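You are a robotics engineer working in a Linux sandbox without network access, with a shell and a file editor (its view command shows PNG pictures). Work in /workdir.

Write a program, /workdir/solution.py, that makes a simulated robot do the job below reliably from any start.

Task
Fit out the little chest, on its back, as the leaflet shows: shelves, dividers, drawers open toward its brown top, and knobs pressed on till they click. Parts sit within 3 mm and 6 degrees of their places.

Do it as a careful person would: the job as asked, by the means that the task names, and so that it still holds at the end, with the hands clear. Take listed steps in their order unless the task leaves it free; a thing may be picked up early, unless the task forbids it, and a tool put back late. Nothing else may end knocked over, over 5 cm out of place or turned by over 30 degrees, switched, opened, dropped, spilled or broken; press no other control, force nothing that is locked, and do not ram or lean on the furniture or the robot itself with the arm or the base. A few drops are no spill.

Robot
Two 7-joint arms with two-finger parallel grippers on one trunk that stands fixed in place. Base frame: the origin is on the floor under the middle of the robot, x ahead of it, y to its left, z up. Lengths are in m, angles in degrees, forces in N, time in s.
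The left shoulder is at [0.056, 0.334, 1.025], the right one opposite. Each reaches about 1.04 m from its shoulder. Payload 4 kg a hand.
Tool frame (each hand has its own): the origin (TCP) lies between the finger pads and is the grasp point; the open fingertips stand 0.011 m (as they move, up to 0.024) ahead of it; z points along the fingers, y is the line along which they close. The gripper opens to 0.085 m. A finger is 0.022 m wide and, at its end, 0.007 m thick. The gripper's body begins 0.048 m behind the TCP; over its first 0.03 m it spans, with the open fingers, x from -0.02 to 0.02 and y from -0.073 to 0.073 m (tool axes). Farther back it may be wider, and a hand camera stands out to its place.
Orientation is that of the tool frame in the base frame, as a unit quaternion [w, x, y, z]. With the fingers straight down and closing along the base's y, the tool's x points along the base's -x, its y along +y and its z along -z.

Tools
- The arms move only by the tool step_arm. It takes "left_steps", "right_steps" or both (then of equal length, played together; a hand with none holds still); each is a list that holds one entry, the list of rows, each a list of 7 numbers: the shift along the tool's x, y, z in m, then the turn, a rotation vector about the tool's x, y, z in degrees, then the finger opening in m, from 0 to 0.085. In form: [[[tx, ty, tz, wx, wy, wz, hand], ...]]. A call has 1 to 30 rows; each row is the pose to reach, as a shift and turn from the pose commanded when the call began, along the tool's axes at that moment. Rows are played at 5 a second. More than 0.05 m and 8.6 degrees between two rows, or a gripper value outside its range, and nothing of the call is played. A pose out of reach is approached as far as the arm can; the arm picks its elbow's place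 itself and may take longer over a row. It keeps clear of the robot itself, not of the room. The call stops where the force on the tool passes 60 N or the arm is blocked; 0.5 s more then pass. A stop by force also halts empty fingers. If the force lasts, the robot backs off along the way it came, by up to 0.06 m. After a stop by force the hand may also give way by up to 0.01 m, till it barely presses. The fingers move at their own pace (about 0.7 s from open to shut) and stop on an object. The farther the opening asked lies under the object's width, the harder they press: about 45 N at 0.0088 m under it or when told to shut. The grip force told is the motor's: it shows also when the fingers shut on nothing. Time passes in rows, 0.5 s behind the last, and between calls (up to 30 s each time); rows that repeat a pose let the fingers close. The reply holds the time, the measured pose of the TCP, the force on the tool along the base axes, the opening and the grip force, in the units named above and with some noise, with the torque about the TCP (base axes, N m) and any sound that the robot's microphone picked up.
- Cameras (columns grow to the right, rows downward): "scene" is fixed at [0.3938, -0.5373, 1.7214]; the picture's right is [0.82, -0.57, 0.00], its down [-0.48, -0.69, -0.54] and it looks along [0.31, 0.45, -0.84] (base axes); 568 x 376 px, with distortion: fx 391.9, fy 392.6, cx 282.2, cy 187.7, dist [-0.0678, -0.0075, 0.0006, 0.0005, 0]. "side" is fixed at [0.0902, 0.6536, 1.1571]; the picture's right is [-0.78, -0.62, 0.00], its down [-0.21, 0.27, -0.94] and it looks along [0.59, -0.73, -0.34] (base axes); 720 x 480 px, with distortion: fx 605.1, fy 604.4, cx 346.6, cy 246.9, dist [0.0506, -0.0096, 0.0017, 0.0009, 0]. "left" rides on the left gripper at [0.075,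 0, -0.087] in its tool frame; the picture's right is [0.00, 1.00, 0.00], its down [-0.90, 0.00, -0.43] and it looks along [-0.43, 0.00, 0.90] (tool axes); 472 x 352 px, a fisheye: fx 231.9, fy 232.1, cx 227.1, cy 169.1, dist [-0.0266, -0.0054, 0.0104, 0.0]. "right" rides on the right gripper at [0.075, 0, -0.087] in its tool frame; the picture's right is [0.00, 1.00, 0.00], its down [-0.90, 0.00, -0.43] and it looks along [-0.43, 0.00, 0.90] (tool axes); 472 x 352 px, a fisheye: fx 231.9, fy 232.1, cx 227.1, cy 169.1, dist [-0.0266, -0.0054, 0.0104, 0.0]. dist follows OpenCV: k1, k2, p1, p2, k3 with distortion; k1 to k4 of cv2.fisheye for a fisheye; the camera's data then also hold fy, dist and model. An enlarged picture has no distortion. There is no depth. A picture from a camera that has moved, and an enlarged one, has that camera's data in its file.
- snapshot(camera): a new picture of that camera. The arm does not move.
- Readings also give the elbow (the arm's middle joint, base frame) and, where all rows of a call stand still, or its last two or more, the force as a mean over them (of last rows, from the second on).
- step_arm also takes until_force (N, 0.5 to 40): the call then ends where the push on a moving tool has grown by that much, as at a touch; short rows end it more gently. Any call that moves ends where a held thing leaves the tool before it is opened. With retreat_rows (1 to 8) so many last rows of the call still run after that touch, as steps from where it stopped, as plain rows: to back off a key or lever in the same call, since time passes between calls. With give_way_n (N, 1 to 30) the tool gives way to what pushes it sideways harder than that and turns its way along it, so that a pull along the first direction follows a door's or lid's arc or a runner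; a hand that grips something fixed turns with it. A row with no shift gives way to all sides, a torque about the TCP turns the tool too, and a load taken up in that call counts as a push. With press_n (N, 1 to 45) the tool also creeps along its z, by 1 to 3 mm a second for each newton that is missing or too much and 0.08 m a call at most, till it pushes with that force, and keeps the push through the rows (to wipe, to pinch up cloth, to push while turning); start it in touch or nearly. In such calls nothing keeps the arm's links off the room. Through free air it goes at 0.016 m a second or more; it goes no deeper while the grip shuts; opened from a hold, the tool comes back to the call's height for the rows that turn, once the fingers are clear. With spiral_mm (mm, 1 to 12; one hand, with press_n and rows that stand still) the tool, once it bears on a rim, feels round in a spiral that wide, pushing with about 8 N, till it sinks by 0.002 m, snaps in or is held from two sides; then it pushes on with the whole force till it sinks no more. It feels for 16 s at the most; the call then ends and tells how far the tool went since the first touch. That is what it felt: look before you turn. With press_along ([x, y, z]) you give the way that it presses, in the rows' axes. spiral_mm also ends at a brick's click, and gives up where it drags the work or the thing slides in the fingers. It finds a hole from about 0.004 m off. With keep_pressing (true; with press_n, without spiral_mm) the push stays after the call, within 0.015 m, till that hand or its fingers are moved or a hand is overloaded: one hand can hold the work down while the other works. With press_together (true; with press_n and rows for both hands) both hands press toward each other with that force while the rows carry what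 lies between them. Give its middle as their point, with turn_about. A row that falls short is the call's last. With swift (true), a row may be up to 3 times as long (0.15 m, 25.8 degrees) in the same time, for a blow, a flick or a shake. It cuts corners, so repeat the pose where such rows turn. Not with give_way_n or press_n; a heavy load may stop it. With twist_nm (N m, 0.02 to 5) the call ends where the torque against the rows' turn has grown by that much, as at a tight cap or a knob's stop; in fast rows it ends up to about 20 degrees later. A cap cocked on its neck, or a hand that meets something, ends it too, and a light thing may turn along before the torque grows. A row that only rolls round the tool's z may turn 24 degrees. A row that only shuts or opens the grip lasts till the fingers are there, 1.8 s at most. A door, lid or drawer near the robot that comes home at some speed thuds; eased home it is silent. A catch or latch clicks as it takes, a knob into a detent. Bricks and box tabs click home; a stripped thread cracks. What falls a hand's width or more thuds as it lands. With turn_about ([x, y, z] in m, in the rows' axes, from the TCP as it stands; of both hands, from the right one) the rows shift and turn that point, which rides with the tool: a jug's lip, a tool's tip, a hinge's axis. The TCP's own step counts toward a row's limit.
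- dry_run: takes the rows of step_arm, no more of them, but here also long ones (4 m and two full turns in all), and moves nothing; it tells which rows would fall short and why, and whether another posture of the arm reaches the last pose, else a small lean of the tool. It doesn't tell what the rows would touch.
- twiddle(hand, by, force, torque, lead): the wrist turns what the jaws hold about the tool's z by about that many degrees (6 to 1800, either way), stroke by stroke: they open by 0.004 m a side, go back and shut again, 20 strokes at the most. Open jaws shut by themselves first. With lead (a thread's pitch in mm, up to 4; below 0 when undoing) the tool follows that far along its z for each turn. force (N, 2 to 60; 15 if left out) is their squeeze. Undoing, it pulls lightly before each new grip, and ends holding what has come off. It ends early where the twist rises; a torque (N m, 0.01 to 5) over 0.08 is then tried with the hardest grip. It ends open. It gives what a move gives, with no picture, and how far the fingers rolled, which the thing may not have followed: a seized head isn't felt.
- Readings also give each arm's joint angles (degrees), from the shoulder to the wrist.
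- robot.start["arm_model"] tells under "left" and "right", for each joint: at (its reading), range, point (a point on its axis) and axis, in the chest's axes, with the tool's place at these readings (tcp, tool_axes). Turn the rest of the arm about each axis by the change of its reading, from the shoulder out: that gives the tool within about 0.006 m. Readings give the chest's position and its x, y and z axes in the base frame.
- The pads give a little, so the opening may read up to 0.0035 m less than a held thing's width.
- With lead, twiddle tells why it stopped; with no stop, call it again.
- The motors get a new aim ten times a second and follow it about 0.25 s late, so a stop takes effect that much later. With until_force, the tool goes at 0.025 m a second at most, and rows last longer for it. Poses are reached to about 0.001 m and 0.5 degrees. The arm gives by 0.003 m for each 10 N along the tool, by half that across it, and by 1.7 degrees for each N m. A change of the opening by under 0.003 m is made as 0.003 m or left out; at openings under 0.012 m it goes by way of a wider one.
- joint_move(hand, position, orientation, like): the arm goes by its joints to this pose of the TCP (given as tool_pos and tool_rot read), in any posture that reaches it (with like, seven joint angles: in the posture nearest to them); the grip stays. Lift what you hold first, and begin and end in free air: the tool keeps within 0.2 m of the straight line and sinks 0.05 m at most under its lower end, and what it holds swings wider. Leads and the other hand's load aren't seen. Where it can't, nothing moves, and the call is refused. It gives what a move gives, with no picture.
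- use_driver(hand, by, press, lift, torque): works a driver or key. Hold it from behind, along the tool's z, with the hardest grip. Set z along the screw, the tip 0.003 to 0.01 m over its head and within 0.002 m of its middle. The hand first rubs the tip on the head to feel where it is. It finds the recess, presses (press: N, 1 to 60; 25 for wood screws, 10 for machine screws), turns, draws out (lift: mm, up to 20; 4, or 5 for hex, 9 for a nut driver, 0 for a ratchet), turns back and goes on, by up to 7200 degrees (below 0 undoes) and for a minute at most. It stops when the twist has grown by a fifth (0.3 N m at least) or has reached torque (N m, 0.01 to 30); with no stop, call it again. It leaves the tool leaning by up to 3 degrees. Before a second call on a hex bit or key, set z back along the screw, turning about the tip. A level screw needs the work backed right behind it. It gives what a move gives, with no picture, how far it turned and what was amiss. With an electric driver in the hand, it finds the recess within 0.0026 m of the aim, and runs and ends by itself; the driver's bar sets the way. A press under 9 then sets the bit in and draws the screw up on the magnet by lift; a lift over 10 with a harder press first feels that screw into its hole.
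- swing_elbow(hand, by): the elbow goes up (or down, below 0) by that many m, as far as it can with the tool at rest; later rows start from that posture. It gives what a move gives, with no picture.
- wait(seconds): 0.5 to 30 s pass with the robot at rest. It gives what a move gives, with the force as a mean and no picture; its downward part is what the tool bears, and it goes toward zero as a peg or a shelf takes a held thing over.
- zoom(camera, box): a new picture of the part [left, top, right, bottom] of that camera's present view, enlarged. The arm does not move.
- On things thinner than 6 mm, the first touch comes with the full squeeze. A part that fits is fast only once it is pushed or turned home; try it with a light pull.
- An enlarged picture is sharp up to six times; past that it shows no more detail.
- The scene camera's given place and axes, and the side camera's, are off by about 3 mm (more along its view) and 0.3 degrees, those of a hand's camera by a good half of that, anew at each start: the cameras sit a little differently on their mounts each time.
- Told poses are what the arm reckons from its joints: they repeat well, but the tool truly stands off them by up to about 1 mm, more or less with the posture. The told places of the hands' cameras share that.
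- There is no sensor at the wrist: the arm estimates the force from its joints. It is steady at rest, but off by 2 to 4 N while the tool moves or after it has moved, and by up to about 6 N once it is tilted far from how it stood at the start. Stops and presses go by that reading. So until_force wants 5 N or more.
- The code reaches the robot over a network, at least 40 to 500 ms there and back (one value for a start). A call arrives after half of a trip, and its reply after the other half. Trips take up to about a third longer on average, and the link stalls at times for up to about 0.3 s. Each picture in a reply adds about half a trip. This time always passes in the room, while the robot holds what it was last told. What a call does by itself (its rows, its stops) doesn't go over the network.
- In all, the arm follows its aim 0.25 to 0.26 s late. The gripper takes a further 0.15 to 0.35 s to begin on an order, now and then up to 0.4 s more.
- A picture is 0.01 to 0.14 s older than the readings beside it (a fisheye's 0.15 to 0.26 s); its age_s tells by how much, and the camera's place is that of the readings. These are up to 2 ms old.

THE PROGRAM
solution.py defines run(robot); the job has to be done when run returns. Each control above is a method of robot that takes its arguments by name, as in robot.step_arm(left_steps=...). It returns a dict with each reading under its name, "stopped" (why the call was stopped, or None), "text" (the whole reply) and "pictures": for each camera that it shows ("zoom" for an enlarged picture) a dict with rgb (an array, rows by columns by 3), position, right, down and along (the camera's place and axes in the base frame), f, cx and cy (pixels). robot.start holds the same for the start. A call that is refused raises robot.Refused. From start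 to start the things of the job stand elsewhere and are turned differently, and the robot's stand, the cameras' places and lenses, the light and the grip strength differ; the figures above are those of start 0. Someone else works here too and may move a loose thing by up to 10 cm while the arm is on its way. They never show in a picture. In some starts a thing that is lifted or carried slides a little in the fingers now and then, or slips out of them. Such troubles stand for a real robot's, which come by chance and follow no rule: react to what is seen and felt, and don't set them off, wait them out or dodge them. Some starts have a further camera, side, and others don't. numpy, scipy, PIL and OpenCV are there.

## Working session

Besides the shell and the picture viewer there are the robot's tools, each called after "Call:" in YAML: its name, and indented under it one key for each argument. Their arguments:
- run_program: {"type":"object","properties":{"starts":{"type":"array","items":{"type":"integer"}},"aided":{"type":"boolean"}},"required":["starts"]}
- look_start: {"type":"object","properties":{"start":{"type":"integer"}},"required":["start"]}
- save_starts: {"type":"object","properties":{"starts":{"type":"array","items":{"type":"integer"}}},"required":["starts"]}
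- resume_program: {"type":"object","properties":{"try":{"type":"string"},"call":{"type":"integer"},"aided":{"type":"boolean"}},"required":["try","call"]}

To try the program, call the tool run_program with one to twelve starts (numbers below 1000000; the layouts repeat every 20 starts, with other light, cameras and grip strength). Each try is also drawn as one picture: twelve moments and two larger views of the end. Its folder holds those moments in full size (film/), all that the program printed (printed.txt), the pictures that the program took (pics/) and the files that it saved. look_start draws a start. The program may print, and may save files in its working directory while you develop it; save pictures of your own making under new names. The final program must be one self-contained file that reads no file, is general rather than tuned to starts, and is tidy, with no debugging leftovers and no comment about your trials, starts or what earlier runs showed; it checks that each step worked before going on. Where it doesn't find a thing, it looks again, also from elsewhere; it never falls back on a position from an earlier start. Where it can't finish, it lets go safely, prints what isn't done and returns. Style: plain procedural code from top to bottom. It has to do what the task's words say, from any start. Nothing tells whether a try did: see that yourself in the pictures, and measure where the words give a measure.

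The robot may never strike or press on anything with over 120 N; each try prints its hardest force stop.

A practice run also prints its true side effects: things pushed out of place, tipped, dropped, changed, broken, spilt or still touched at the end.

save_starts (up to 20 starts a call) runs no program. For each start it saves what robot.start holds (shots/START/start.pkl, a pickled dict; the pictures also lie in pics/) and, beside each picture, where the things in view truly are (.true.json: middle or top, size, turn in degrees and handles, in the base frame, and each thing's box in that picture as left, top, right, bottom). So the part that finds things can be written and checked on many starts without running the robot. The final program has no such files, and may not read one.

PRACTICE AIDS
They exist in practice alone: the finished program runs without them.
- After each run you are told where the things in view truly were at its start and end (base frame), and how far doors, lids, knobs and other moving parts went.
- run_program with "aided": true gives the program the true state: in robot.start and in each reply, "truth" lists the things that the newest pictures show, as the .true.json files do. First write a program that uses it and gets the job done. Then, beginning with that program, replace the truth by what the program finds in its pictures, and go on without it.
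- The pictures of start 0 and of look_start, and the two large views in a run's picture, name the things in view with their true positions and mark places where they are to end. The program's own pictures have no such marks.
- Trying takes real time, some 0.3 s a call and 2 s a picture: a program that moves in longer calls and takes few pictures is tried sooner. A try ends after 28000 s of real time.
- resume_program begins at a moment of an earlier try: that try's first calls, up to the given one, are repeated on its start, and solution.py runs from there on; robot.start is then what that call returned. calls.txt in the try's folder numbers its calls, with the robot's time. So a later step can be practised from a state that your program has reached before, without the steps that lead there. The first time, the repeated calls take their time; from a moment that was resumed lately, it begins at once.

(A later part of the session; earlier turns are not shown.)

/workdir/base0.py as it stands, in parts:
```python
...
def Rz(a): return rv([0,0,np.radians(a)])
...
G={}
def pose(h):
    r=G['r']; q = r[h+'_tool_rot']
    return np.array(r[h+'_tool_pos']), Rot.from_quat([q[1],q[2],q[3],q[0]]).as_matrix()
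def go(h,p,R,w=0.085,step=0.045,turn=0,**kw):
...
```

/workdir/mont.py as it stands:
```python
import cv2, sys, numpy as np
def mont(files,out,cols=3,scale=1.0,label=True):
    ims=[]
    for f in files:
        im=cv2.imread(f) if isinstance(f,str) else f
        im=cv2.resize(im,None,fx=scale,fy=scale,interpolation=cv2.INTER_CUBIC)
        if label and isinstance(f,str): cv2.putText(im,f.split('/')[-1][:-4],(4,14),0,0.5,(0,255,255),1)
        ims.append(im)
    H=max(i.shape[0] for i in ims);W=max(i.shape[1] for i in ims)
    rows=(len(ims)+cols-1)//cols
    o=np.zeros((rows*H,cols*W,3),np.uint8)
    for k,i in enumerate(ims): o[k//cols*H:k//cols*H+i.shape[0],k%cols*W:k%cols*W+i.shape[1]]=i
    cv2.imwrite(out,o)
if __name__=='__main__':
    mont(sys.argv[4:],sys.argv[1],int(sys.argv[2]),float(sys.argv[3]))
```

View /workdir/v/a.png

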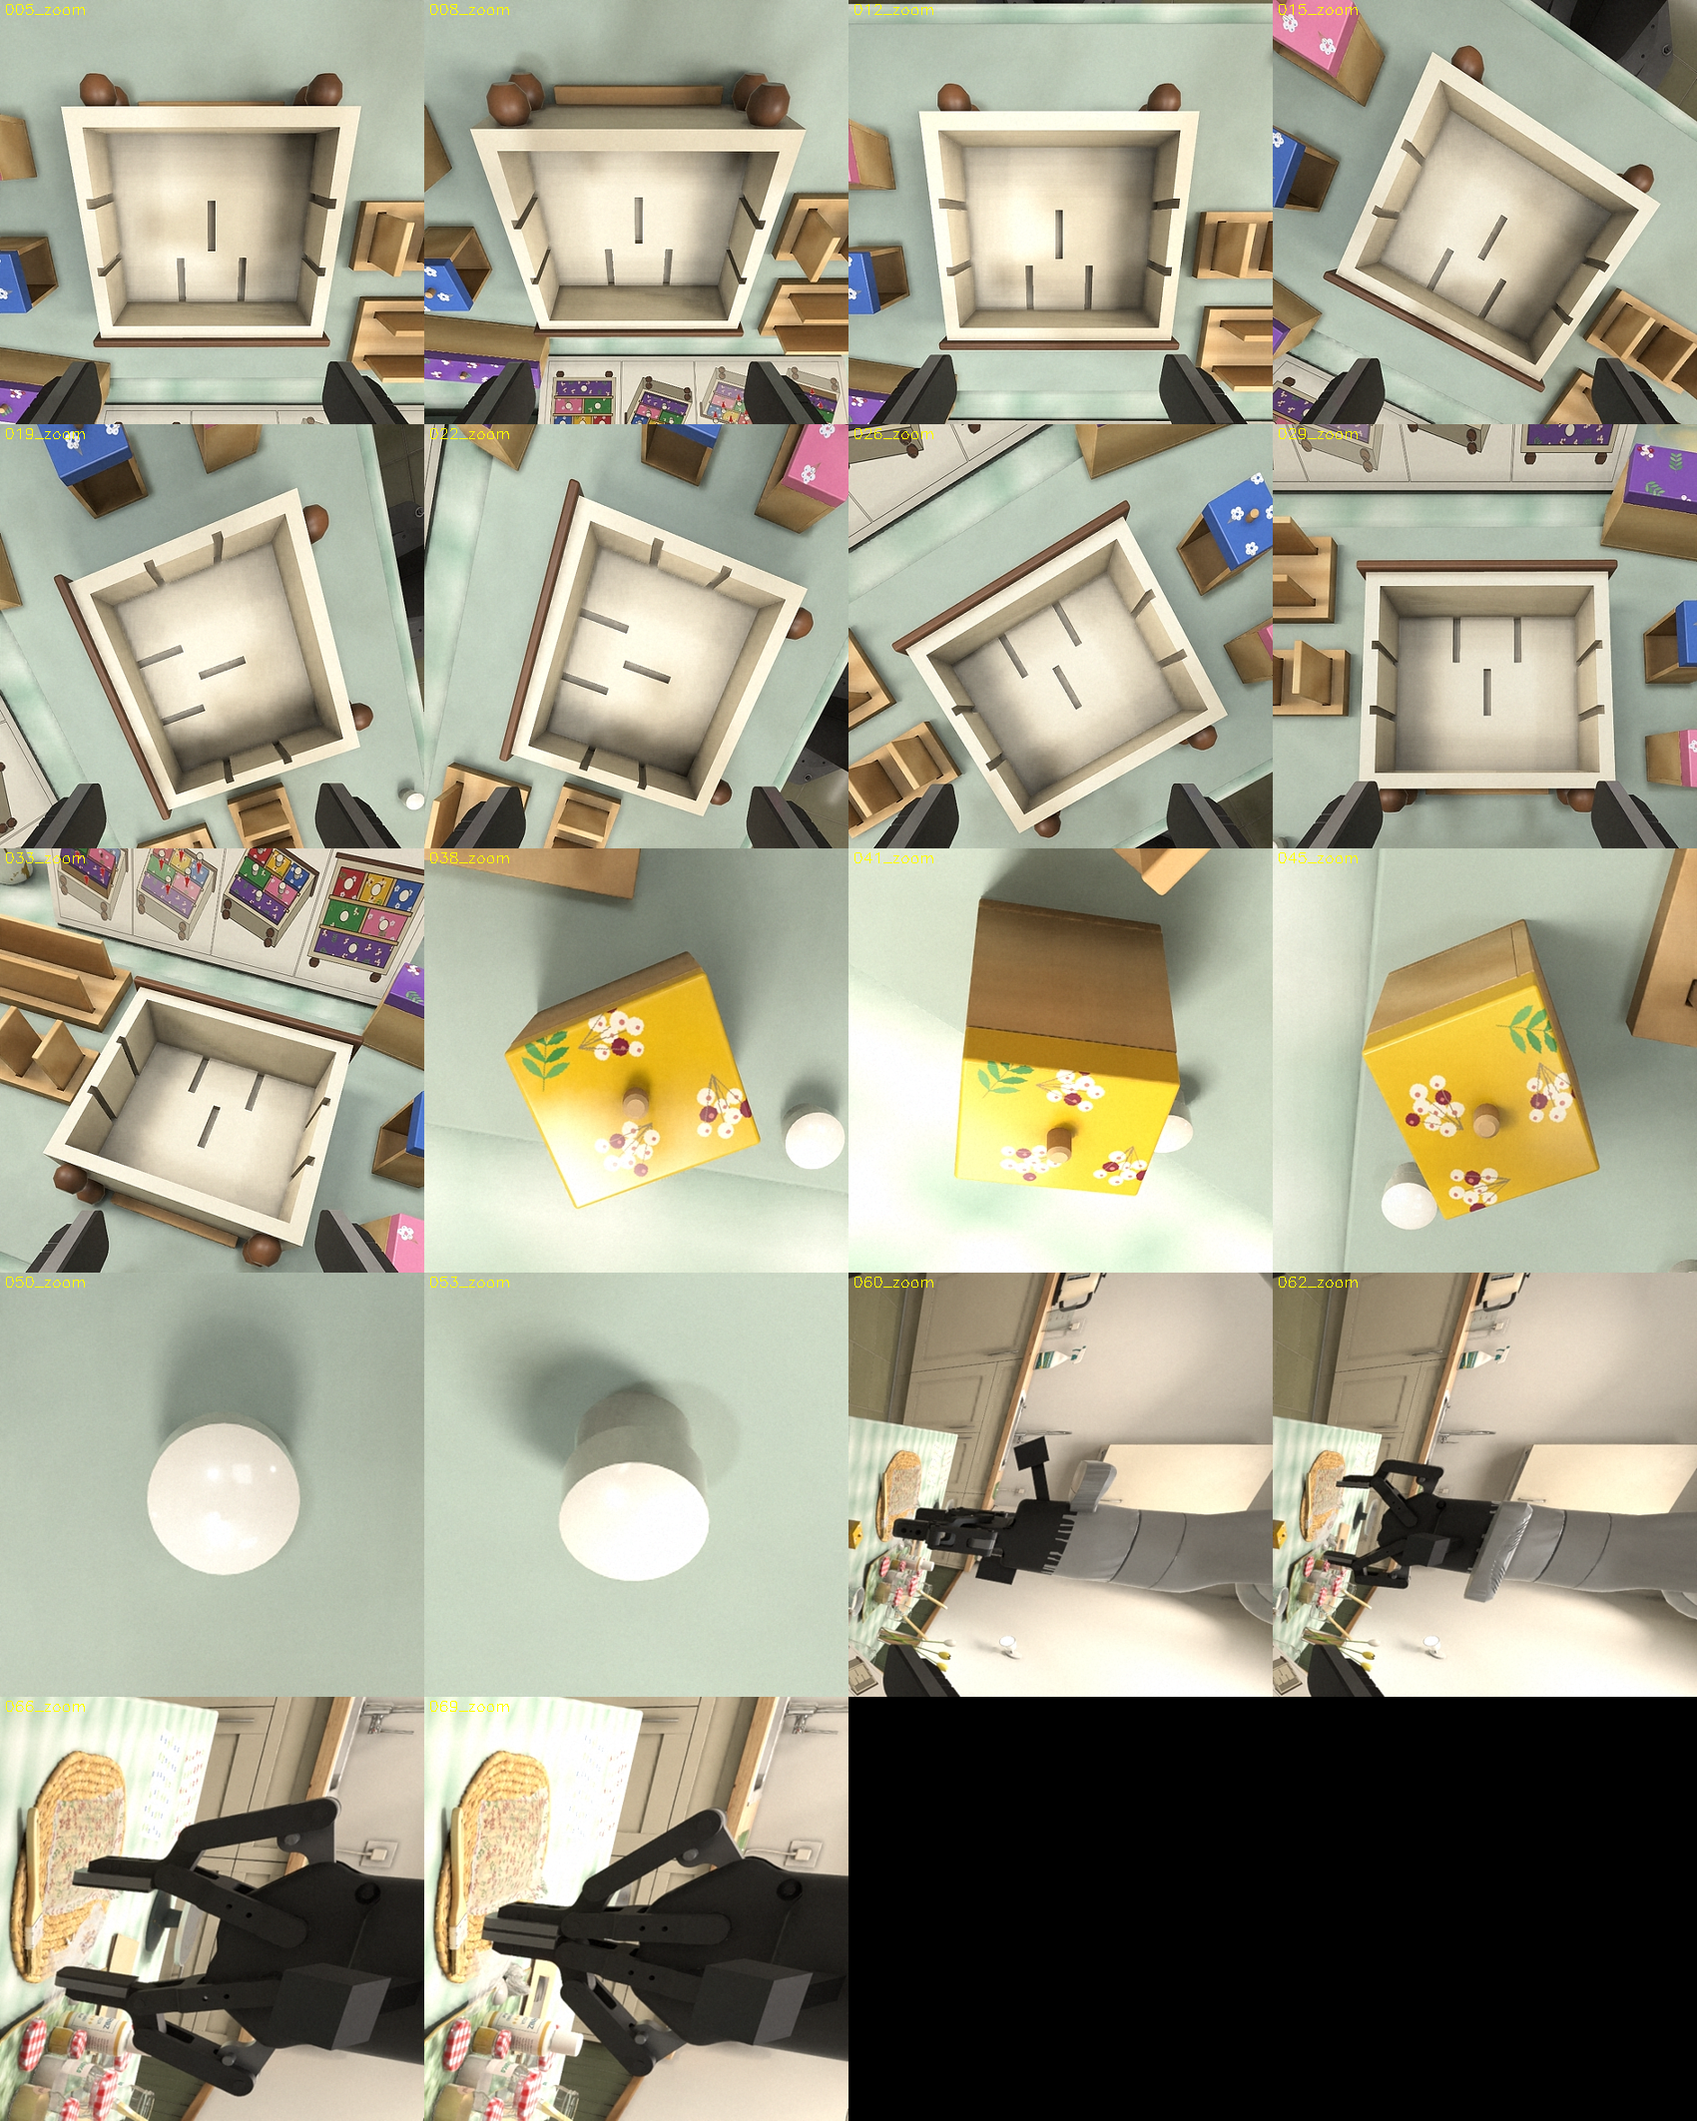

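```bash
cd /workdir; cat > vt.py <<'E'
import numpy as np, cv2, json, glob
from scipy.spatial.transform import Rotation as Rot
from scipy.optimize import least_squares
from scipy.ndimage import map_coordinates, gaussian_filter
def load(f):
    p=json.load(open(f[:-4]+'.json')); p={k:(np.array(v) if isinstance(v,list) else v) for k,v in p.items()}
    p['rgb']=cv2.imread(f)[:,:,::-1].copy(); return p
def axes(p):
    A=np.array([p['right'],p['down'],p['along']]); u,s,v=np.linalg.svd(A); return u@v
def proj(p,P,c=None):
    X=(np.atleast_2d(P)-p['position'])@axes(p).T
    if c is not None: X=(X-c[:3])@Rot.from_rotvec(c[3:6]).as_matrix()
    x=X[:,:2]/X[:,2:]
    if p.get('model')=='fisheye':
        r=np.hypot(X[:,0],X[:,1]); th=np.arctan2(r,X[:,2]); k=p['dist']; t2=th*th
        x=X[:,:2]*(th*(1+k[0]*t2+k[1]*t2**2+k[2]*t2**3+k[3]*t2**4)/r)[:,None]
    elif p.get('model')=='radial':
        k=p['dist']; r2=(x*x).sum(1); x=x*(1+k[0]*r2+k[1]*r2*r2)[:,None]
    return x*[p['f'],p.get('fy',p['f'])]+[p['cx'],p['cy']]
def ray(p,u):
    x=(np.array(u,float)-[p['cx'],p['cy']])/[p['f'],p.get('fy',p['f'])]
    if p.get('model')=='fisheye': x=cv2.fisheye.undistortPoints(x.reshape(1,1,2),np.eye(3),p['dist']).ravel()
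    elif p.get('model')=='radial': x=cv2.undistortPoints(x.reshape(1,1,2),np.eye(3),p['dist']).ravel()
    d=np.array([x[0],x[1],1])@axes(p); return d/np.linalg.norm(d)
def tri(obs):
    A=np.zeros((3,3));b=np.zeros(3)
    for p,u in obs:
        d=ray(p,u);M=np.eye(3)-np.outer(d,d);A+=M;b+=M@p['position']
    return np.linalg.solve(A,b)
def onz(p,u,z):
    d=ray(p,u); return p['position']+d*(z-p['position'][2])/d[2]
E
python3 - <<'E'
from vt import *
P='runs/003_start6/pics/'
a,b,c=[load(P+n+'_zoom.png') for n in ('005','008','029')]
s=1/0.9
f=lambda x,y:(x%425*s,y%425*s)
print(tri([(a,f(62,107)),(b,f(472,129)),(c,f(1617,783))]))
print(tri([(a,f(361,107)),(b,f(807,129)),(c,f(1362,783))]))
print(tri([(a,f(83,128)),(b,f(497,152)),(c,f(1600,773))]))
print(tri([(a,f(340,128)),(b,f(783,152)),(c,f(1380,773))]))
print(tri([(a,f(100,338)),(c,f(1611,573))]))
print(tri([(a,f(112,326)),(c,f(1595,588))]))
print('slot',tri([(a,f(211,201)),(b,f(640,198)),(c,f(1489,717))]),tri([(a,f(211,251)),(b,f(640,243)),(c,f(1489,670))]))
print('slot',tri([(a,f(180,258)),(b,f(610,250)),(c,f(1520,663))]))
print('groove',tri([(a,f(88,204)),(c,f(1606,711))]),tri([(a,f(99,272)),(c,f(1603,645))]))
E
```

```text
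[ 0.50059466 -0.09389076  0.82509854]
[0.50070006 0.0947117  0.82408653]
[ 0.51042291 -0.08067606  0.8304984 ]
[0.51053965 0.08117477 0.82978802]
[ 0.66051487 -0.09179784  0.83319847]
[ 0.6523963  -0.08201844  0.82727684]
slot [5.59108282e-01 1.48763343e-04 7.81542723e-01] [6.02608201e-01 7.65339296e-05 7.78268829e-01]
slot [ 0.60822513 -0.02785735  0.78105298]
groove [ 0.55519506 -0.08344309  0.83531892] [ 0.59971319 -0.07918562  0.84585355]
```

```bash
cd /workdir; cat > fitchest.py <<'E'
from vt import *
import sys
P='runs/003_start6/pics/'
pics=[load(P+n+'_zoom.png') for n in ('005','008','012','015','019','022','026','029','033')]
names='cx cy yaw ztop ix iy oxn oy g1a g1b g2a g2b gy zf s1x0 s1x1 s1w s2x0 s2y s2w oxf'.split()
g0=dict(cx=.5815,cy=0,yaw=0,ztop=.829,ix=.071,iy=.0805,oxn=.081,oy=.092,g1a=-.028,g1b=-.021,g2a=.021,g2b=.028,gy=.0855,zf=.779,s1x0=-.022,s1x1=.021,s1w=.0035,s2x0=.027,s2y=.0278,s2w=.0035,oxf=.081)
def segs(g):
    S=[];z=g['ztop'];f=g['zf']
    def add(a,b,n,tag): S.append((a,b,n,tag))
    ix,iy=g['ix'],g['iy']
    add((-ix,-iy,z),(-ix,iy,z),(1,0,0),'in');add((ix,-iy,z),(ix,iy,z),(-1,0,0),'in')
    add((-g['oxn'],-g['oy'],z),(-g['oxn'],g['oy'],z),(-1,0,0),'out')
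    for s in(-1,1):
        for a,b in((-ix,g['g1a']),(g['g1b'],g['g2a']),(g['g2b'],ix)): add((a,s*iy,z),(b,s*iy,z),(0,-s,0),'in')
        add((-g['oxn'],s*g['oy'],z),(g['oxf'],s*g['oy'],z),(0,s,0),'out')
        for a,b in((g['g1a'],g['g1b']),(g['g2a'],g['g2b'])):
            add((a,s*iy,z),(a,s*g['gy'],z),(1,0,0),'g');add((b,s*iy,z),(b,s*g['gy'],z),(-1,0,0),'g');add((a,s*g['gy'],z),(b,s*g['gy'],z),(0,-s,0),'g')
    for x0,x1,y,w in((g['s1x0'],g['s1x1'],0,g['s1w']),(g['s2x0'],ix-.006,g['s2y'],g['s2w']),(g['s2x0'],ix-.006,-g['s2y'],g['s2w'])):
        for s in(-1,1): add((x0,y+s*w,f),(x1,y+s*w,f),(0,-s,0),'s')
        add((x0,y-w,f),(x0,y+w,f),(1,0,0),'s')
        if y==0: add((x1,y-w,f),(x1,y+w,f),(-1,0,0),'s')
    return S
NS=[int(np.linalg.norm(np.subtract(a,b))/0.003)+3 for a,b,n,t in segs(g0)]
def pts(g):
    A=[];T=[];N=[]
    for (a,b,n,t),m in zip(segs(g),NS):
        a=np.array(a);b=np.array(b);L=np.linalg.norm(b-a)
        for s in np.linspace(.0012/L,1-.0012/L,m): A.append(a+(b-a)*s);T.append((b-a)/L);N.append(n)
    R=Rot.from_euler('z',g['yaw']).as_matrix()
    return np.array(A)@R.T+[g['cx'],g['cy'],0],np.array(T)@R.T,np.array(N)@R.T
x=np.r_[[g0[n] for n in names],np.zeros(6),np.zeros(6*len(pics))]
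nG=len(names)
def unp(x): return dict(zip(names,x)),x[nG:nG+6],x[nG+6:].reshape(-1,6)
for it,rng in enumerate([8,6,4,3,2,2,2]):
    g,c,dv=unp(x);A,T,N=pts(g);obs=[]
    for p,d in zip(pics,dv):
        im=gaussian_filter(p['rgb'].astype(float).mean(2),0.6)
        u=proj(p,A,c+d);t=proj(p,A+T*1e-4,c+d)-u;t/=np.linalg.norm(t,axis=1)[:,None];n=t[:,::-1]*[1,-1]
        n*=np.sign(((proj(p,A+N*1e-4,c+d)-u)*n).sum(1))[:,None]
        s=np.arange(-rng-.5,rng+.6,.25)
        q=u[:,None]+n[:,None]*s[None,:,None]
        pr=map_coordinates(im,[q[...,1],q[...,0]],order=3)
        gr=-(pr[:,4:]-pr[:,:-4]);k=gr.argmax(1);ok=(k>0)&(k<gr.shape[1]-1)&(gr.max(1)>6)
        k=np.clip(k,1,gr.shape[1]-2);i=np.arange(len(k));l,m,r=gr[i,k-1],gr[i,k],gr[i,k+1]
        off=s[2:-2][k]+.25*.5*(l-r)/np.minimum(l-2*m+r,-1e-9)
        obs.append((ok,u+n*off[:,None],n))
    def res(x):
        g,c,dv=unp(x);A,T,N=pts(g)
        r=[((proj(p,A[ok],c+d)-e[ok])*n[ok]).sum(1) for p,d,(ok,e,n) in zip(pics,dv,obs)]
        return np.concatenate(r+[(dv/([.0004]*3+[.001]*3)).ravel()*.5,c/([.002]*3+[.003]*3)*.5,[(g['oxf']-g['oxn'])*1000]])
    s=least_squares(res,x,loss='soft_l1',f_scale=.3,x_scale=.001,max_nfev=8);x=s.x
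    print(it,np.median(abs(s.fun)))
g,c,dv=unp(x);print({k:round(v*1000,2) for k,v in g.items()});print(np.round(c*1000,2));print(np.round(dv*1000,2))
E
time python3 fitchest.py
```

```text
0 0.2736286137556364
1 0.05933076212935316
2 0.05489083452464607
3 0.054375487887861354
4 0.054075568596466506
5 0.054133992285255006
6 0.05413373002295068
{'cx': np.float64(580.68), 'cy': np.float64(0.09), 'yaw': np.float64(-0.21), 'ztop': np.float64(830.57), 'ix': np.float64(70.72), 'iy': np.float64(81.24), 'oxn': np.float64(81.8), 'oy': np.float64(92.37), 'g1a': np.float64(-27.95), 'g1b': np.float64(-21.23), 'g2a': np.float64(21.24), 'g2b': np.float64(27.95), 'gy': np.float64(86.25), 'zf': np.float64(780.27), 's1x0': np.float64(-21.46), 's1x1': np.float64(21.61), 's1w': np.float64(3.38), 's2x0': np.float64(27.66), 's2y': np.float64(28.12), 's2w': np.float64(3.39), 'oxf': np.float64(81.8)}
[ 0.11  0.23 -0.04 -0.41  1.82  0.43]
[[ 0.09 -0.01  0.23  0.19 -0.74 -0.1 ]
 [-0.16 -0.11 -0.04 -0.53  0.03  0.01]
 [-0.04  0.08  0.15  0.47 -0.02  0.29]
 [ 0.06 -0.04 -0.12  0.54  0.19 -0.07]
 [ 0.    0.18 -0.18 -0.07  0.07  0.18]
 [ 0.01 -0.16 -0.08  0.38  0.18  0.07]
 [ 0.05  0.18 -0.06 -0.08  0.46  0.01]
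 [ 0.02  0.07 -0.01 -0.3  -0.18 -0.19]
 [-0.05 -0.17  0.16 -0.93 -0.01 -0.14]]
real	0m7.257s
user	0m9.584s
sys	0m0.172s
```

```bash
cd /workdir; cat base0.py > solution.py; cat >> solution.py <<'E'
def run(robot):
    G['robot']=robot; G['r']=robot.start
    h='left'
    go(h,[0.58,0.05,0.92],Rz(90)@D)
    p0,R0=pose(h)
    def show(tag,r):
        G['r']=r; p,R=pose(h)
        print(tag,r['time'],np.round((p-p0)@R0*1000,1),np.round(Rot.from_matrix(R0.T@R).as_rotvec(degrees=True),2),r[h+'_force'],r[h+'_grip_width'],r[h+'_grip_force'],r['stopped'])
    for i in range(3): show('wait',robot.wait(seconds=0.5))
    for i in range(5): show('zero',robot.step_arm(left_steps=[[[0,0,0,0,0,0,0.085]]]))
    for i in range(2): show('wait',robot.wait(seconds=0.5))
    for i in range(3): show('zero x5',robot.step_arm(left_steps=[[[0,0,0,0,0,0,0.085]]*5]))
    for i in range(6): show('x+0.2',robot.step_arm(left_steps=[[[0.0002,0,0,0,0,0,0.085]]]))
    for i in range(6): show('x-0.2',robot.step_arm(left_steps=[[[-0.0002,0,0,0,0,0,0.085]]]))
    for i in range(5): show('z+2',robot.step_arm(left_steps=[[[0,0,0.002,0,0,0,0.085]]]))
    for i in range(4): show('z-+10',robot.step_arm(left_steps=[[[0,0,0.01*(-1)**(i+1),0,0,0,0.085]]]))
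    for i in range(4): show('z-+40',robot.step_arm(left_steps=[[[0,0,0.01*k*(-1)**(i+1),0,0,0,0.085] for k in (1,2,3,4,4,4)]]))
    for i in range(4):
        show('y-+40',robot.step_arm(left_steps=[[[0,0.04*(-1)**(i+1),0,0,0,0,0.085]]])); show('wait',robot.wait(seconds=0.5))
    for i in range(3): show('rz',robot.step_arm(left_steps=[[[0,0,0,0,0,0.2,0.085]]]))
    for i in range(3): show('rx',robot.step_arm(left_steps=[[[0,0,0,0.2,0,0,0.085]]]))
    for w in (0.06,0.04,0.02,0.012,0.009,0.02,0.0): show('w',robot.step_arm(left_steps=[[[0,0,0,0,0,0,w]]]))
E
```

```text
(no output)
```

Call:
run_program:
  starts: [6]

```text
start 6: the program ran to its end; ended at 61 s after 60 calls; force stops 0; side effects: none; picture: runs/004_start6/film.png
truly, at the start (base frame, m): chest shelf middle [0.665, 0.245, 0.794], turned -90.0 degrees; chest shelf middle [0.715, 0.245, 0.794], turned -90.0 degrees; chest divider middle [0.59, 0.235, 0.797], turned -90.0 degrees; chest divider middle [0.59, 0.19, 0.797], turned -90.0 degrees; chest divider middle [0.59, 0.145, 0.797], turned -90.0 degrees; red little drawer middle [0.582, -0.285, 0.803], turned -32.0 degrees; yellow little drawer middle [0.642, 0.384, 0.803], turned 31.0 degrees; blue little drawer middle [0.615, -0.17, 0.803], turned 0.0 degrees; green little drawer middle [0.705, -0.37, 0.803], turned -67.0 degrees; pink little drawer middle [0.52, -0.185, 0.803], turned -90.0 degrees; purple little drawer middle [0.735, -0.193, 0.803], turned -100.0 degrees; drawer knob middle [0.443, -0.293, 0.778], turned -106.0 degrees; drawer knob middle [0.665, -0.293, 0.778], turned -63.0 degrees; drawer knob middle [0.489, 0.249, 0.778], turned 112.0 degrees; drawer knob middle [0.584, 0.399, 0.778], turned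 -48.0 degrees; drawer knob middle [0.561, 0.293, 0.778], turned -96.0 degrees
truly, at the end (base frame, m): chest shelf middle [0.665, 0.245, 0.794], turned -90.0 degrees; chest shelf middle [0.715, 0.245, 0.794], turned -90.0 degrees; chest divider middle [0.59, 0.235, 0.797], turned -90.0 degrees; chest divider middle [0.59, 0.19, 0.797], turned -90.0 degrees; chest divider middle [0.59, 0.145, 0.797], turned -90.0 degrees; red little drawer middle [0.582, -0.285, 0.803], turned -32.0 degrees; yellow little drawer middle [0.642, 0.384, 0.803], turned 31.0 degrees; blue little drawer middle [0.615, -0.17, 0.803], turned 0.0 degrees; green little drawer middle [0.705, -0.37, 0.803], turned -67.0 degrees; pink little drawer middle [0.52, -0.185, 0.803], turned -90.0 degrees; purple little drawer middle [0.735, -0.193, 0.803], turned -100.0 degrees; drawer knob middle [0.443, -0.293, 0.778], turned -106.0 degrees; drawer knob middle [0.665, -0.293, 0.778], turned -63.0 degrees; drawer knob middle [0.489, 0.249, 0.778], turned 112.0 degrees; drawer knob middle [0.584, 0.399, 0.778], turned -48.0 degrees; drawer knob middle [0.561, 0.293, 0.778], turned -96.0 degrees
 0.1 None
z+2 28.3 [0.1 0.2 6.6] [0.08 0.08 0.16] [-0.9, -0.1, -1.2] 0.0851 0.1 None
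z+2 29.1 [0.1 0.1 8.6] [0.08 0.08 0.16] [-0.6, 0.1, -1.2] 0.0851 0.0 None
z+2 29.9 [ 0.2  0.1 10. ] [0.08 0.08 0.16] [-0.9, 0.4, -1.0] 0.0851 0.1 None
z-+10 30.6 [0.2 0.3 0.3] [ 0.16 -0.    0.16] [-1.0, -0.5, -0.9] 0.0851 0.0 None
z-+10 31.4 [-0.9  0.2 10.4] [0.08 0.08 0.16] [-0.5, -1.4, -1.4] 0.0851 0.1 None
z-+10 32.1 [-0.4 -0.   0.5] [ 0.16 -0.    0.16] [0.6, -0.5, -1.3] 0.0851 0.1 None
z-+10 32.9 [-0.4  0.1 10.4] [0.08 0.08 0.16] [0.4, -0.2, -0.4] 0.0851 0.2 None
z-+40 34.7 [ -0.3   0.3 -30. ] [0.08 0.08 0.16] [-1.3, 0.9, 0.1] 0.0851 0.0 None
z-+40 36.4 [-0.2  0.3 10.2] [0.08 0.08 0.16] [0.8, 1.1, 0.0] 0.0851 0.1 None
z-+40 38.2 [ -0.    0.4 -29.9] [ 0.16 -0.    0.16] [-0.1, 2.6, -2.4] 0.0851 0.1 None
z-+40 40.0 [-0.7 -0.2 10. ] [0.08 0.08 0.16] [-0.4, 1.1, -0.8] 0.0851 0.0 None
y-+40 40.7 [  0.  -40.1   9.8] [ 0.   -0.    0.16] [-1.1, 0.8, -0.7] 0.0851 0.0 None
wait 41.9 [ -0.3 -40.2  10.2] [ 0.16 -0.    0.16] [-1.3, 1.0, -0.8] 0.0851 0.0 None
y-+40 42.6 [-0.4 -0.2 10.7] [0.24 0.08 0.16] [-1.2, 0.6, 0.1] 0.0851 0.1 None
wait 43.7 [-0.3 -0.  10.3] [0.08 0.08 0.16] [-1.2, 0.8, 0.1] 0.0851 0.1 None
y-+40 44.5 [  0.5 -39.7  10.2] [-0.08  0.08  0.16] [0.2, 2.5, -1.8] 0.0851 0.1 None
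wait 45.5 [  0.1 -39.9   9.8] [ 0.16 -0.    0.16] [0.0, 2.8, -2.0] 0.0851 0.0 None
y-+40 46.3 [-0.8 -0.4  9.7] [ 0.32 -0.    0.16] [-0.2, 3.1, -1.5] 0.0851 0.1 None
wait 47.4 [-0.5 -0.4  9.9] [0.08 0.08 0.16] [-0.5, 2.8, -1.4] 0.0851 0.1 None
rz 48.1 [-0.5 -0.4  9.9] [0.08 0.08 0.16] [-0.5, 2.8, -1.4] 0.0851 0.1 None
rz 48.9 [-0.5 -0.4  9.8] [0.08 0.08 0.16] [-0.5, 2.8, -1.4] 0.0851 0.0 None
rz 49.6 [-0.5 -0.5  9.8] [0.08 0.08 0.65] [-0.7, 2.6, -1.4] 0.0851 0.0 None
rx 50.4 [-0.5 -0.4  9.9] [0.08 0.08 0.65] [-0.6, 2.6, -1.4] 0.0851 0.1 None
rx 51.3 [-0.4 -0.6  9.5] [0.65 0.32 0.65] [0.0, 2.1, -0.8] 0.0851 0.0 None
rx 52.0 [-0.3 -0.6 10.5] [0.65 0.32 0.65] [0.1, 1.9, -1.3] 0.0851 0.1 None
w 53.4 [-0.3 -0.6 10.5] [0.49 0.32 0.65] [0.0, 1.7, -1.3] 0.0604 0.0 None
w 54.6 [-0.3 -0.6 10.5] [0.57 0.24 0.65] [0.1, 1.7, -1.3] 0.0405 0.1 None
w 55.7 [-0.3 -0.6 10.5] [0.57 0.24 0.65] [0.0, 1.8, -1.2] 0.0203 0.1 None
w 56.9 [-0.3 -0.6 10.5] [0.49 0.32 0.65] [0.0, 1.8, -1.3] 0.0123 0.1 None
w 58.2 [-0.3 -0.6 10.5] [0.57 0.24 0.65] [0.1, 1.8, -1.1] 0.0084 0.0 None
w 59.3 [-0.3 -0.6 10.5] [0.57 0.24 0.65] [0.1, 1.9, -1.1] 0.0203 0.1 None
w 60.5 [-0.3 -0.6 10.5] [0.57 0.24 0.65] [0.1, 1.9, -1.2] 0.0 18.8 None
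```

```bash
cd /workdir; cat runs/004*/printed.txt
```

```text
left t 3.0 err [-0.2 -0.3  0.3] [-0.08 -0.24 -0.  ] [23.6, 44.7, -10.1, 63.6, 7.6, 72.5, 56.9] None [-1.6, 0.3, -0.4] 0.0851 0.1
wait 4.0 [0.  0.1 0. ] [ 0.16 -0.    0.16] [-1.8, 0.3, -0.6] 0.0851 0.0 None
wait 5.1 [0.  0.1 0. ] [0.08 0.08 0.16] [-1.8, 0.2, -0.5] 0.0851 0.0 None
wait 6.2 [0.  0.1 0. ] [0.08 0.08 0.16] [-1.8, 0.3, -0.6] 0.0851 0.0 None
zero 6.9 [0.  0.1 0. ] [0.08 0.08 0.16] [-1.9, 0.3, -0.6] 0.0851 0.0 None
zero 7.7 [0.  0.1 0. ] [0.08 0.08 0.16] [-1.8, 0.3, -0.6] 0.0851 0.1 None
zero 8.5 [-0.1  0.1  0. ] [0.08 0.08 0.16] [-1.8, 0.3, -0.6] 0.0851 0.2 None
zero 9.2 [-0.1  0.1  0. ] [0.08 0.08 0.16] [-1.9, 0.3, -0.6] 0.0851 0.1 None
zero 10.0 [0.  0.1 0. ] [0.08 0.08 0.16] [-1.8, 0.2, -0.6] 0.0851 0.2 None
wait 11.1 [0.  0.1 0. ] [0.08 0.08 0.16] [-1.8, 0.3, -0.6] 0.0851 0.3 None
wait 12.1 [0.  0.1 0. ] [0.08 0.08 0.16] [-1.9, 0.2, -0.6] 0.0851 0.1 None
zero x5 13.7 [0.  0.1 0. ] [0.08 0.08 0.16] [-1.8, 0.3, -0.7] 0.0851 0.0 None
zero x5 15.3 [0.  0.1 0. ] [0.08 0.08 0.16] [-1.8, 0.3, -0.6] 0.0851 0.1 None
zero x5 16.8 [0.  0.1 0. ] [0.08 0.08 0.16] [-1.8, 0.3, -0.6] 0.0851 0.0 None
x+0.2 17.6 [-0.1  0.1  0. ] [0.08 0.08 0.16] [-1.7, 0.3, -0.6] 0.0851 0.1 None
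x+0.2 18.4 [-0.1  0.1  0. ] [0.08 0.08 0.16] [-1.7, 0.3, -0.6] 0.0851 0.0 None
x+0.2 19.1 [-0.1  0.1  0. ] [0.08 0.08 0.16] [-1.8, 0.3, -0.6] 0.0851 0.0 None
x+0.2 19.9 [0.  0.1 0. ] [0.08 0.08 0.16] [-1.7, 0.3, -0.6] 0.0851 0.0 None
x+0.2 20.7 [ 1.4 -0.2 -0. ] [0.08 0.08 0.16] [-1.5, 0.0, -0.5] 0.0851 0.0 None
x+0.2 21.4 [ 1.2 -0.2  0.2] [0.08 0.08 0.16] [-1.5, 0.1, -0.6] 0.0851 0.0 None
x-0.2 22.2 [ 1.3 -0.2  0.1] [ 0.16 -0.    0.16] [-1.5, 0.0, -0.6] 0.0851 0.0 None
x-0.2 23.0 [ 1.3 -0.2  0.1] [0.08 0.08 0.16] [-1.4, 0.1, -0.6] 0.0851 0.1 None
x-0.2 23.7 [ 0.1 -0.1  0.1] [ 0.16 -0.    0.16] [-1.7, 0.3, -1.3] 0.0851 0.1 None
x-0.2 24.5 [ 0.2 -0.1 -0. ] [ 0.16 -0.    0.16] [-1.7, 0.3, -1.3] 0.0851 0.0 None
x-0.2 25.3 [ 0.2 -0.1  0.1] [0.08 0.08 0.16] [-1.7, 0.4, -1.2] 0.0851 0.0 None
x-0.2 26.0 [ 0.2 -0.1  0.1] [0.08 0.08 0.16] [-1.7, 0.3, -1.2] 0.0851 0.0 None
z+2 26.8 [0.2 0.1 2.4] [0.08 0.08 0.16] [-1.7, 0.5, -0.9] 0.0851 0.1 None
z+2 27.6 [0.1 0.3 4.6] [0.08 0.08 0.16] [-1.3, 0.3, -0.9] 0.0851 0.1 None
z+2 28.3 [0.1 0.2 6.6] [0.08 0.08 0.16] [-0.9, -0.1, -1.2] 0.0851 0.1 None
z+2 29.1 [0.1 0.1 8.6] [0.08 0.08 0.16] [-0.6, 0.1, -1.2] 0.0851 0.0 None
z+2 29.9 [ 0.2  0.1 10. ] [0.08 0.08 0.16] [-0.9, 0.4, -1.0] 0.0851 0.1 None
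z-+10 30.6 [0.2 0.3 0.3] [ 0.16 -0.    0.16] [-1.0, -0.5, -0.9] 0.0851 0.0 None
z-+10 31.4 [-0.9  0.2 10.4] [0.08 0.08 0.16] [-0.5, -1.4, -1.4] 0.0851 0.1 None
z-+10 32.1 [-0.4 -0.   0.5] [ 0.16 -0.    0.16] [0.6, -0.5, -1.3] 0.0851 0.1 None
z-+10 32.9 [-0.4  0.1 10.4] [0.08 0.08 0.16] [0.4, -0.2, -0.4] 0.0851 0.2 None
z-+40 34.7 [ -0.3   0.3 -30. ] [0.08 0.08 0.16] [-1.3, 0.9, 0.1] 0.0851 0.0 None
z-+40 36.4 [-0.2  0.3 10.2] [0.08 0.08 0.16] [0.8, 1.1, 0.0] 0.0851 0.1 None
z-+40 38.2 [ -0.    0.4 -29.9] [ 0.16 -0.    0.16] [-0.1, 2.6, -2.4] 0.0851 0.1 None
z-+40 40.0 [-0.7 -0.2 10. ] [0.08 0.08 0.16] [-0.4, 1.1, -0.8] 0.0851 0.0 None
y-+40 40.7 [  0.  -40.1   9.8] [ 0.   -0.    0.16] [-1.1, 0.8, -0.7] 0.0851 0.0 None
wait 41.9 [ -0.3 -40.2  10.2] [ 0.16 -0.    0.16] [-1.3, 1.0, -0.8] 0.0851 0.0 None
y-+40 42.6 [-0.4 -0.2 10.7] [0.24 0.08 0.16] [-1.2, 0.6, 0.1] 0.0851 0.1 None
wait 43.7 [-0.3 -0.  10.3] [0.08 0.08 0.16] [-1.2, 0.8, 0.1] 0.0851 0.1 None
y-+40 44.5 [  0.5 -39.7  10.2] [-0.08  0.08  0.16] [0.2, 2.5, -1.8] 0.0851 0.1 None
wait 45.5 [  0.1 -39.9   9.8] [ 0.16 -0.    0.16] [0.0, 2.8, -2.0] 0.0851 0.0 None
y-+40 46.3 [-0.8 -0.4  9.7] [ 0.32 -0.    0.16] [-0.2, 3.1, -1.5] 0.0851 0.1 None
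wait 47.4 [-0.5 -0.4  9.9] [0.08 0.08 0.16] [-0.5, 2.8, -1.4] 0.0851 0.1 None
rz 48.1 [-0.5 -0.4  9.9] [0.08 0.08 0.16] [-0.5, 2.8, -1.4] 0.0851 0.1 None
rz 48.9 [-0.5 -0.4  9.8] [0.08 0.08 0.16] [-0.5, 2.8, -1.4] 0.0851 0.0 None
rz 49.6 [-0.5 -0.5  9.8] [0.08 0.08 0.65] [-0.7, 2.6, -1.4] 0.0851 0.0 None
rx 50.4 [-0.5 -0.4  9.9] [0.08 0.08 0.65] [-0.6, 2.6, -1.4] 0.0851 0.1 None
rx 51.3 [-0.4 -0.6  9.5] [0.65 0.32 0.65] [0.0, 2.1, -0.8] 0.0851 0.0 None
rx 52.0 [-0.3 -0.6 10.5] [0.65 0.32 0.65] [0.1, 1.9, -1.3] 0.0851 0.1 None
w 53.4 [-0.3 -0.6 10.5] [0.49 0.32 0.65] [0.0, 1.7, -1.3] 0.0604 0.0 None
w 54.6 [-0.3 -0.6 10.5] [0.57 0.24 0.65] [0.1, 1.7, -1.3] 0.0405 0.1 None
w 55.7 [-0.3 -0.6 10.5] [0.57 0.24 0.65] [0.0, 1.8, -1.2] 0.0203 0.1 None
w 56.9 [-0.3 -0.6 10.5] [0.49 0.32 0.65] [0.0, 1.8, -1.3] 0.0123 0.1 None
w 58.2 [-0.3 -0.6 10.5] [0.57 0.24 0.65] [0.1, 1.8, -1.1] 0.0084 0.0 None
w 59.3 [-0.3 -0.6 10.5] [0.57 0.24 0.65] [0.1, 1.9, -1.1] 0.0203 0.1 None
w 60.5 [-0.3 -0.6 10.5] [0.57 0.24 0.65] [0.1, 1.9, -1.2] 0.0 18.8 None
```

```bash
cd /workdir; cat > ov.py <<'E'
from vt import *
from mont import mont
P='runs/003_start6/pics/'
c=np.array([0.11,0.23,-0.04,-0.41,1.82,0.43])/1000
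def draw(p,polys,S=2):
    im=cv2.resize(p['rgb'][:,:,::-1],None,fx=S,fy=S,interpolation=cv2.INTER_CUBIC)
    for Q in polys:
        u=(proj(p,Q,c)+.5)*S-.5
        cv2.polylines(im,[np.round(u*16).astype(np.int32)],True,(255,0,0),1,cv2.LINE_AA,4)
    return im
R=Rot.from_euler('z',31,degrees=True).as_matrix();o=np.array([0.6422,0.3840,0.769])
rect=lambda w,h,z:np.array([[-w,-h,z],[w,-h,z],[w,h,z],[-w,h,z]])@R.T+o
a=np.linspace(0,2*np.pi,40)
circ=lambda r,z,o:np.c_[r*np.cos(a),r*np.sin(a),z+0*a]+o
ims=[draw(load(P+n+'_zoom.png'),[rect(.0245,.021,z) for z in (0,.055,.060)]+[circ(.003,z,o) for z in(.06,.068)]) for n in('041','045')]
k=np.array([0.4888,0.2493,0.769])
ims+=[draw(load(P+n+'_zoom.png'),[circ(.009,.018,k),circ(.009,.011,k),circ(.0075,0,k)]) for n in('050','053')]
mont(ims,'v/a.png',2)
E
python3 ov.py
```

```text
(no output)
```

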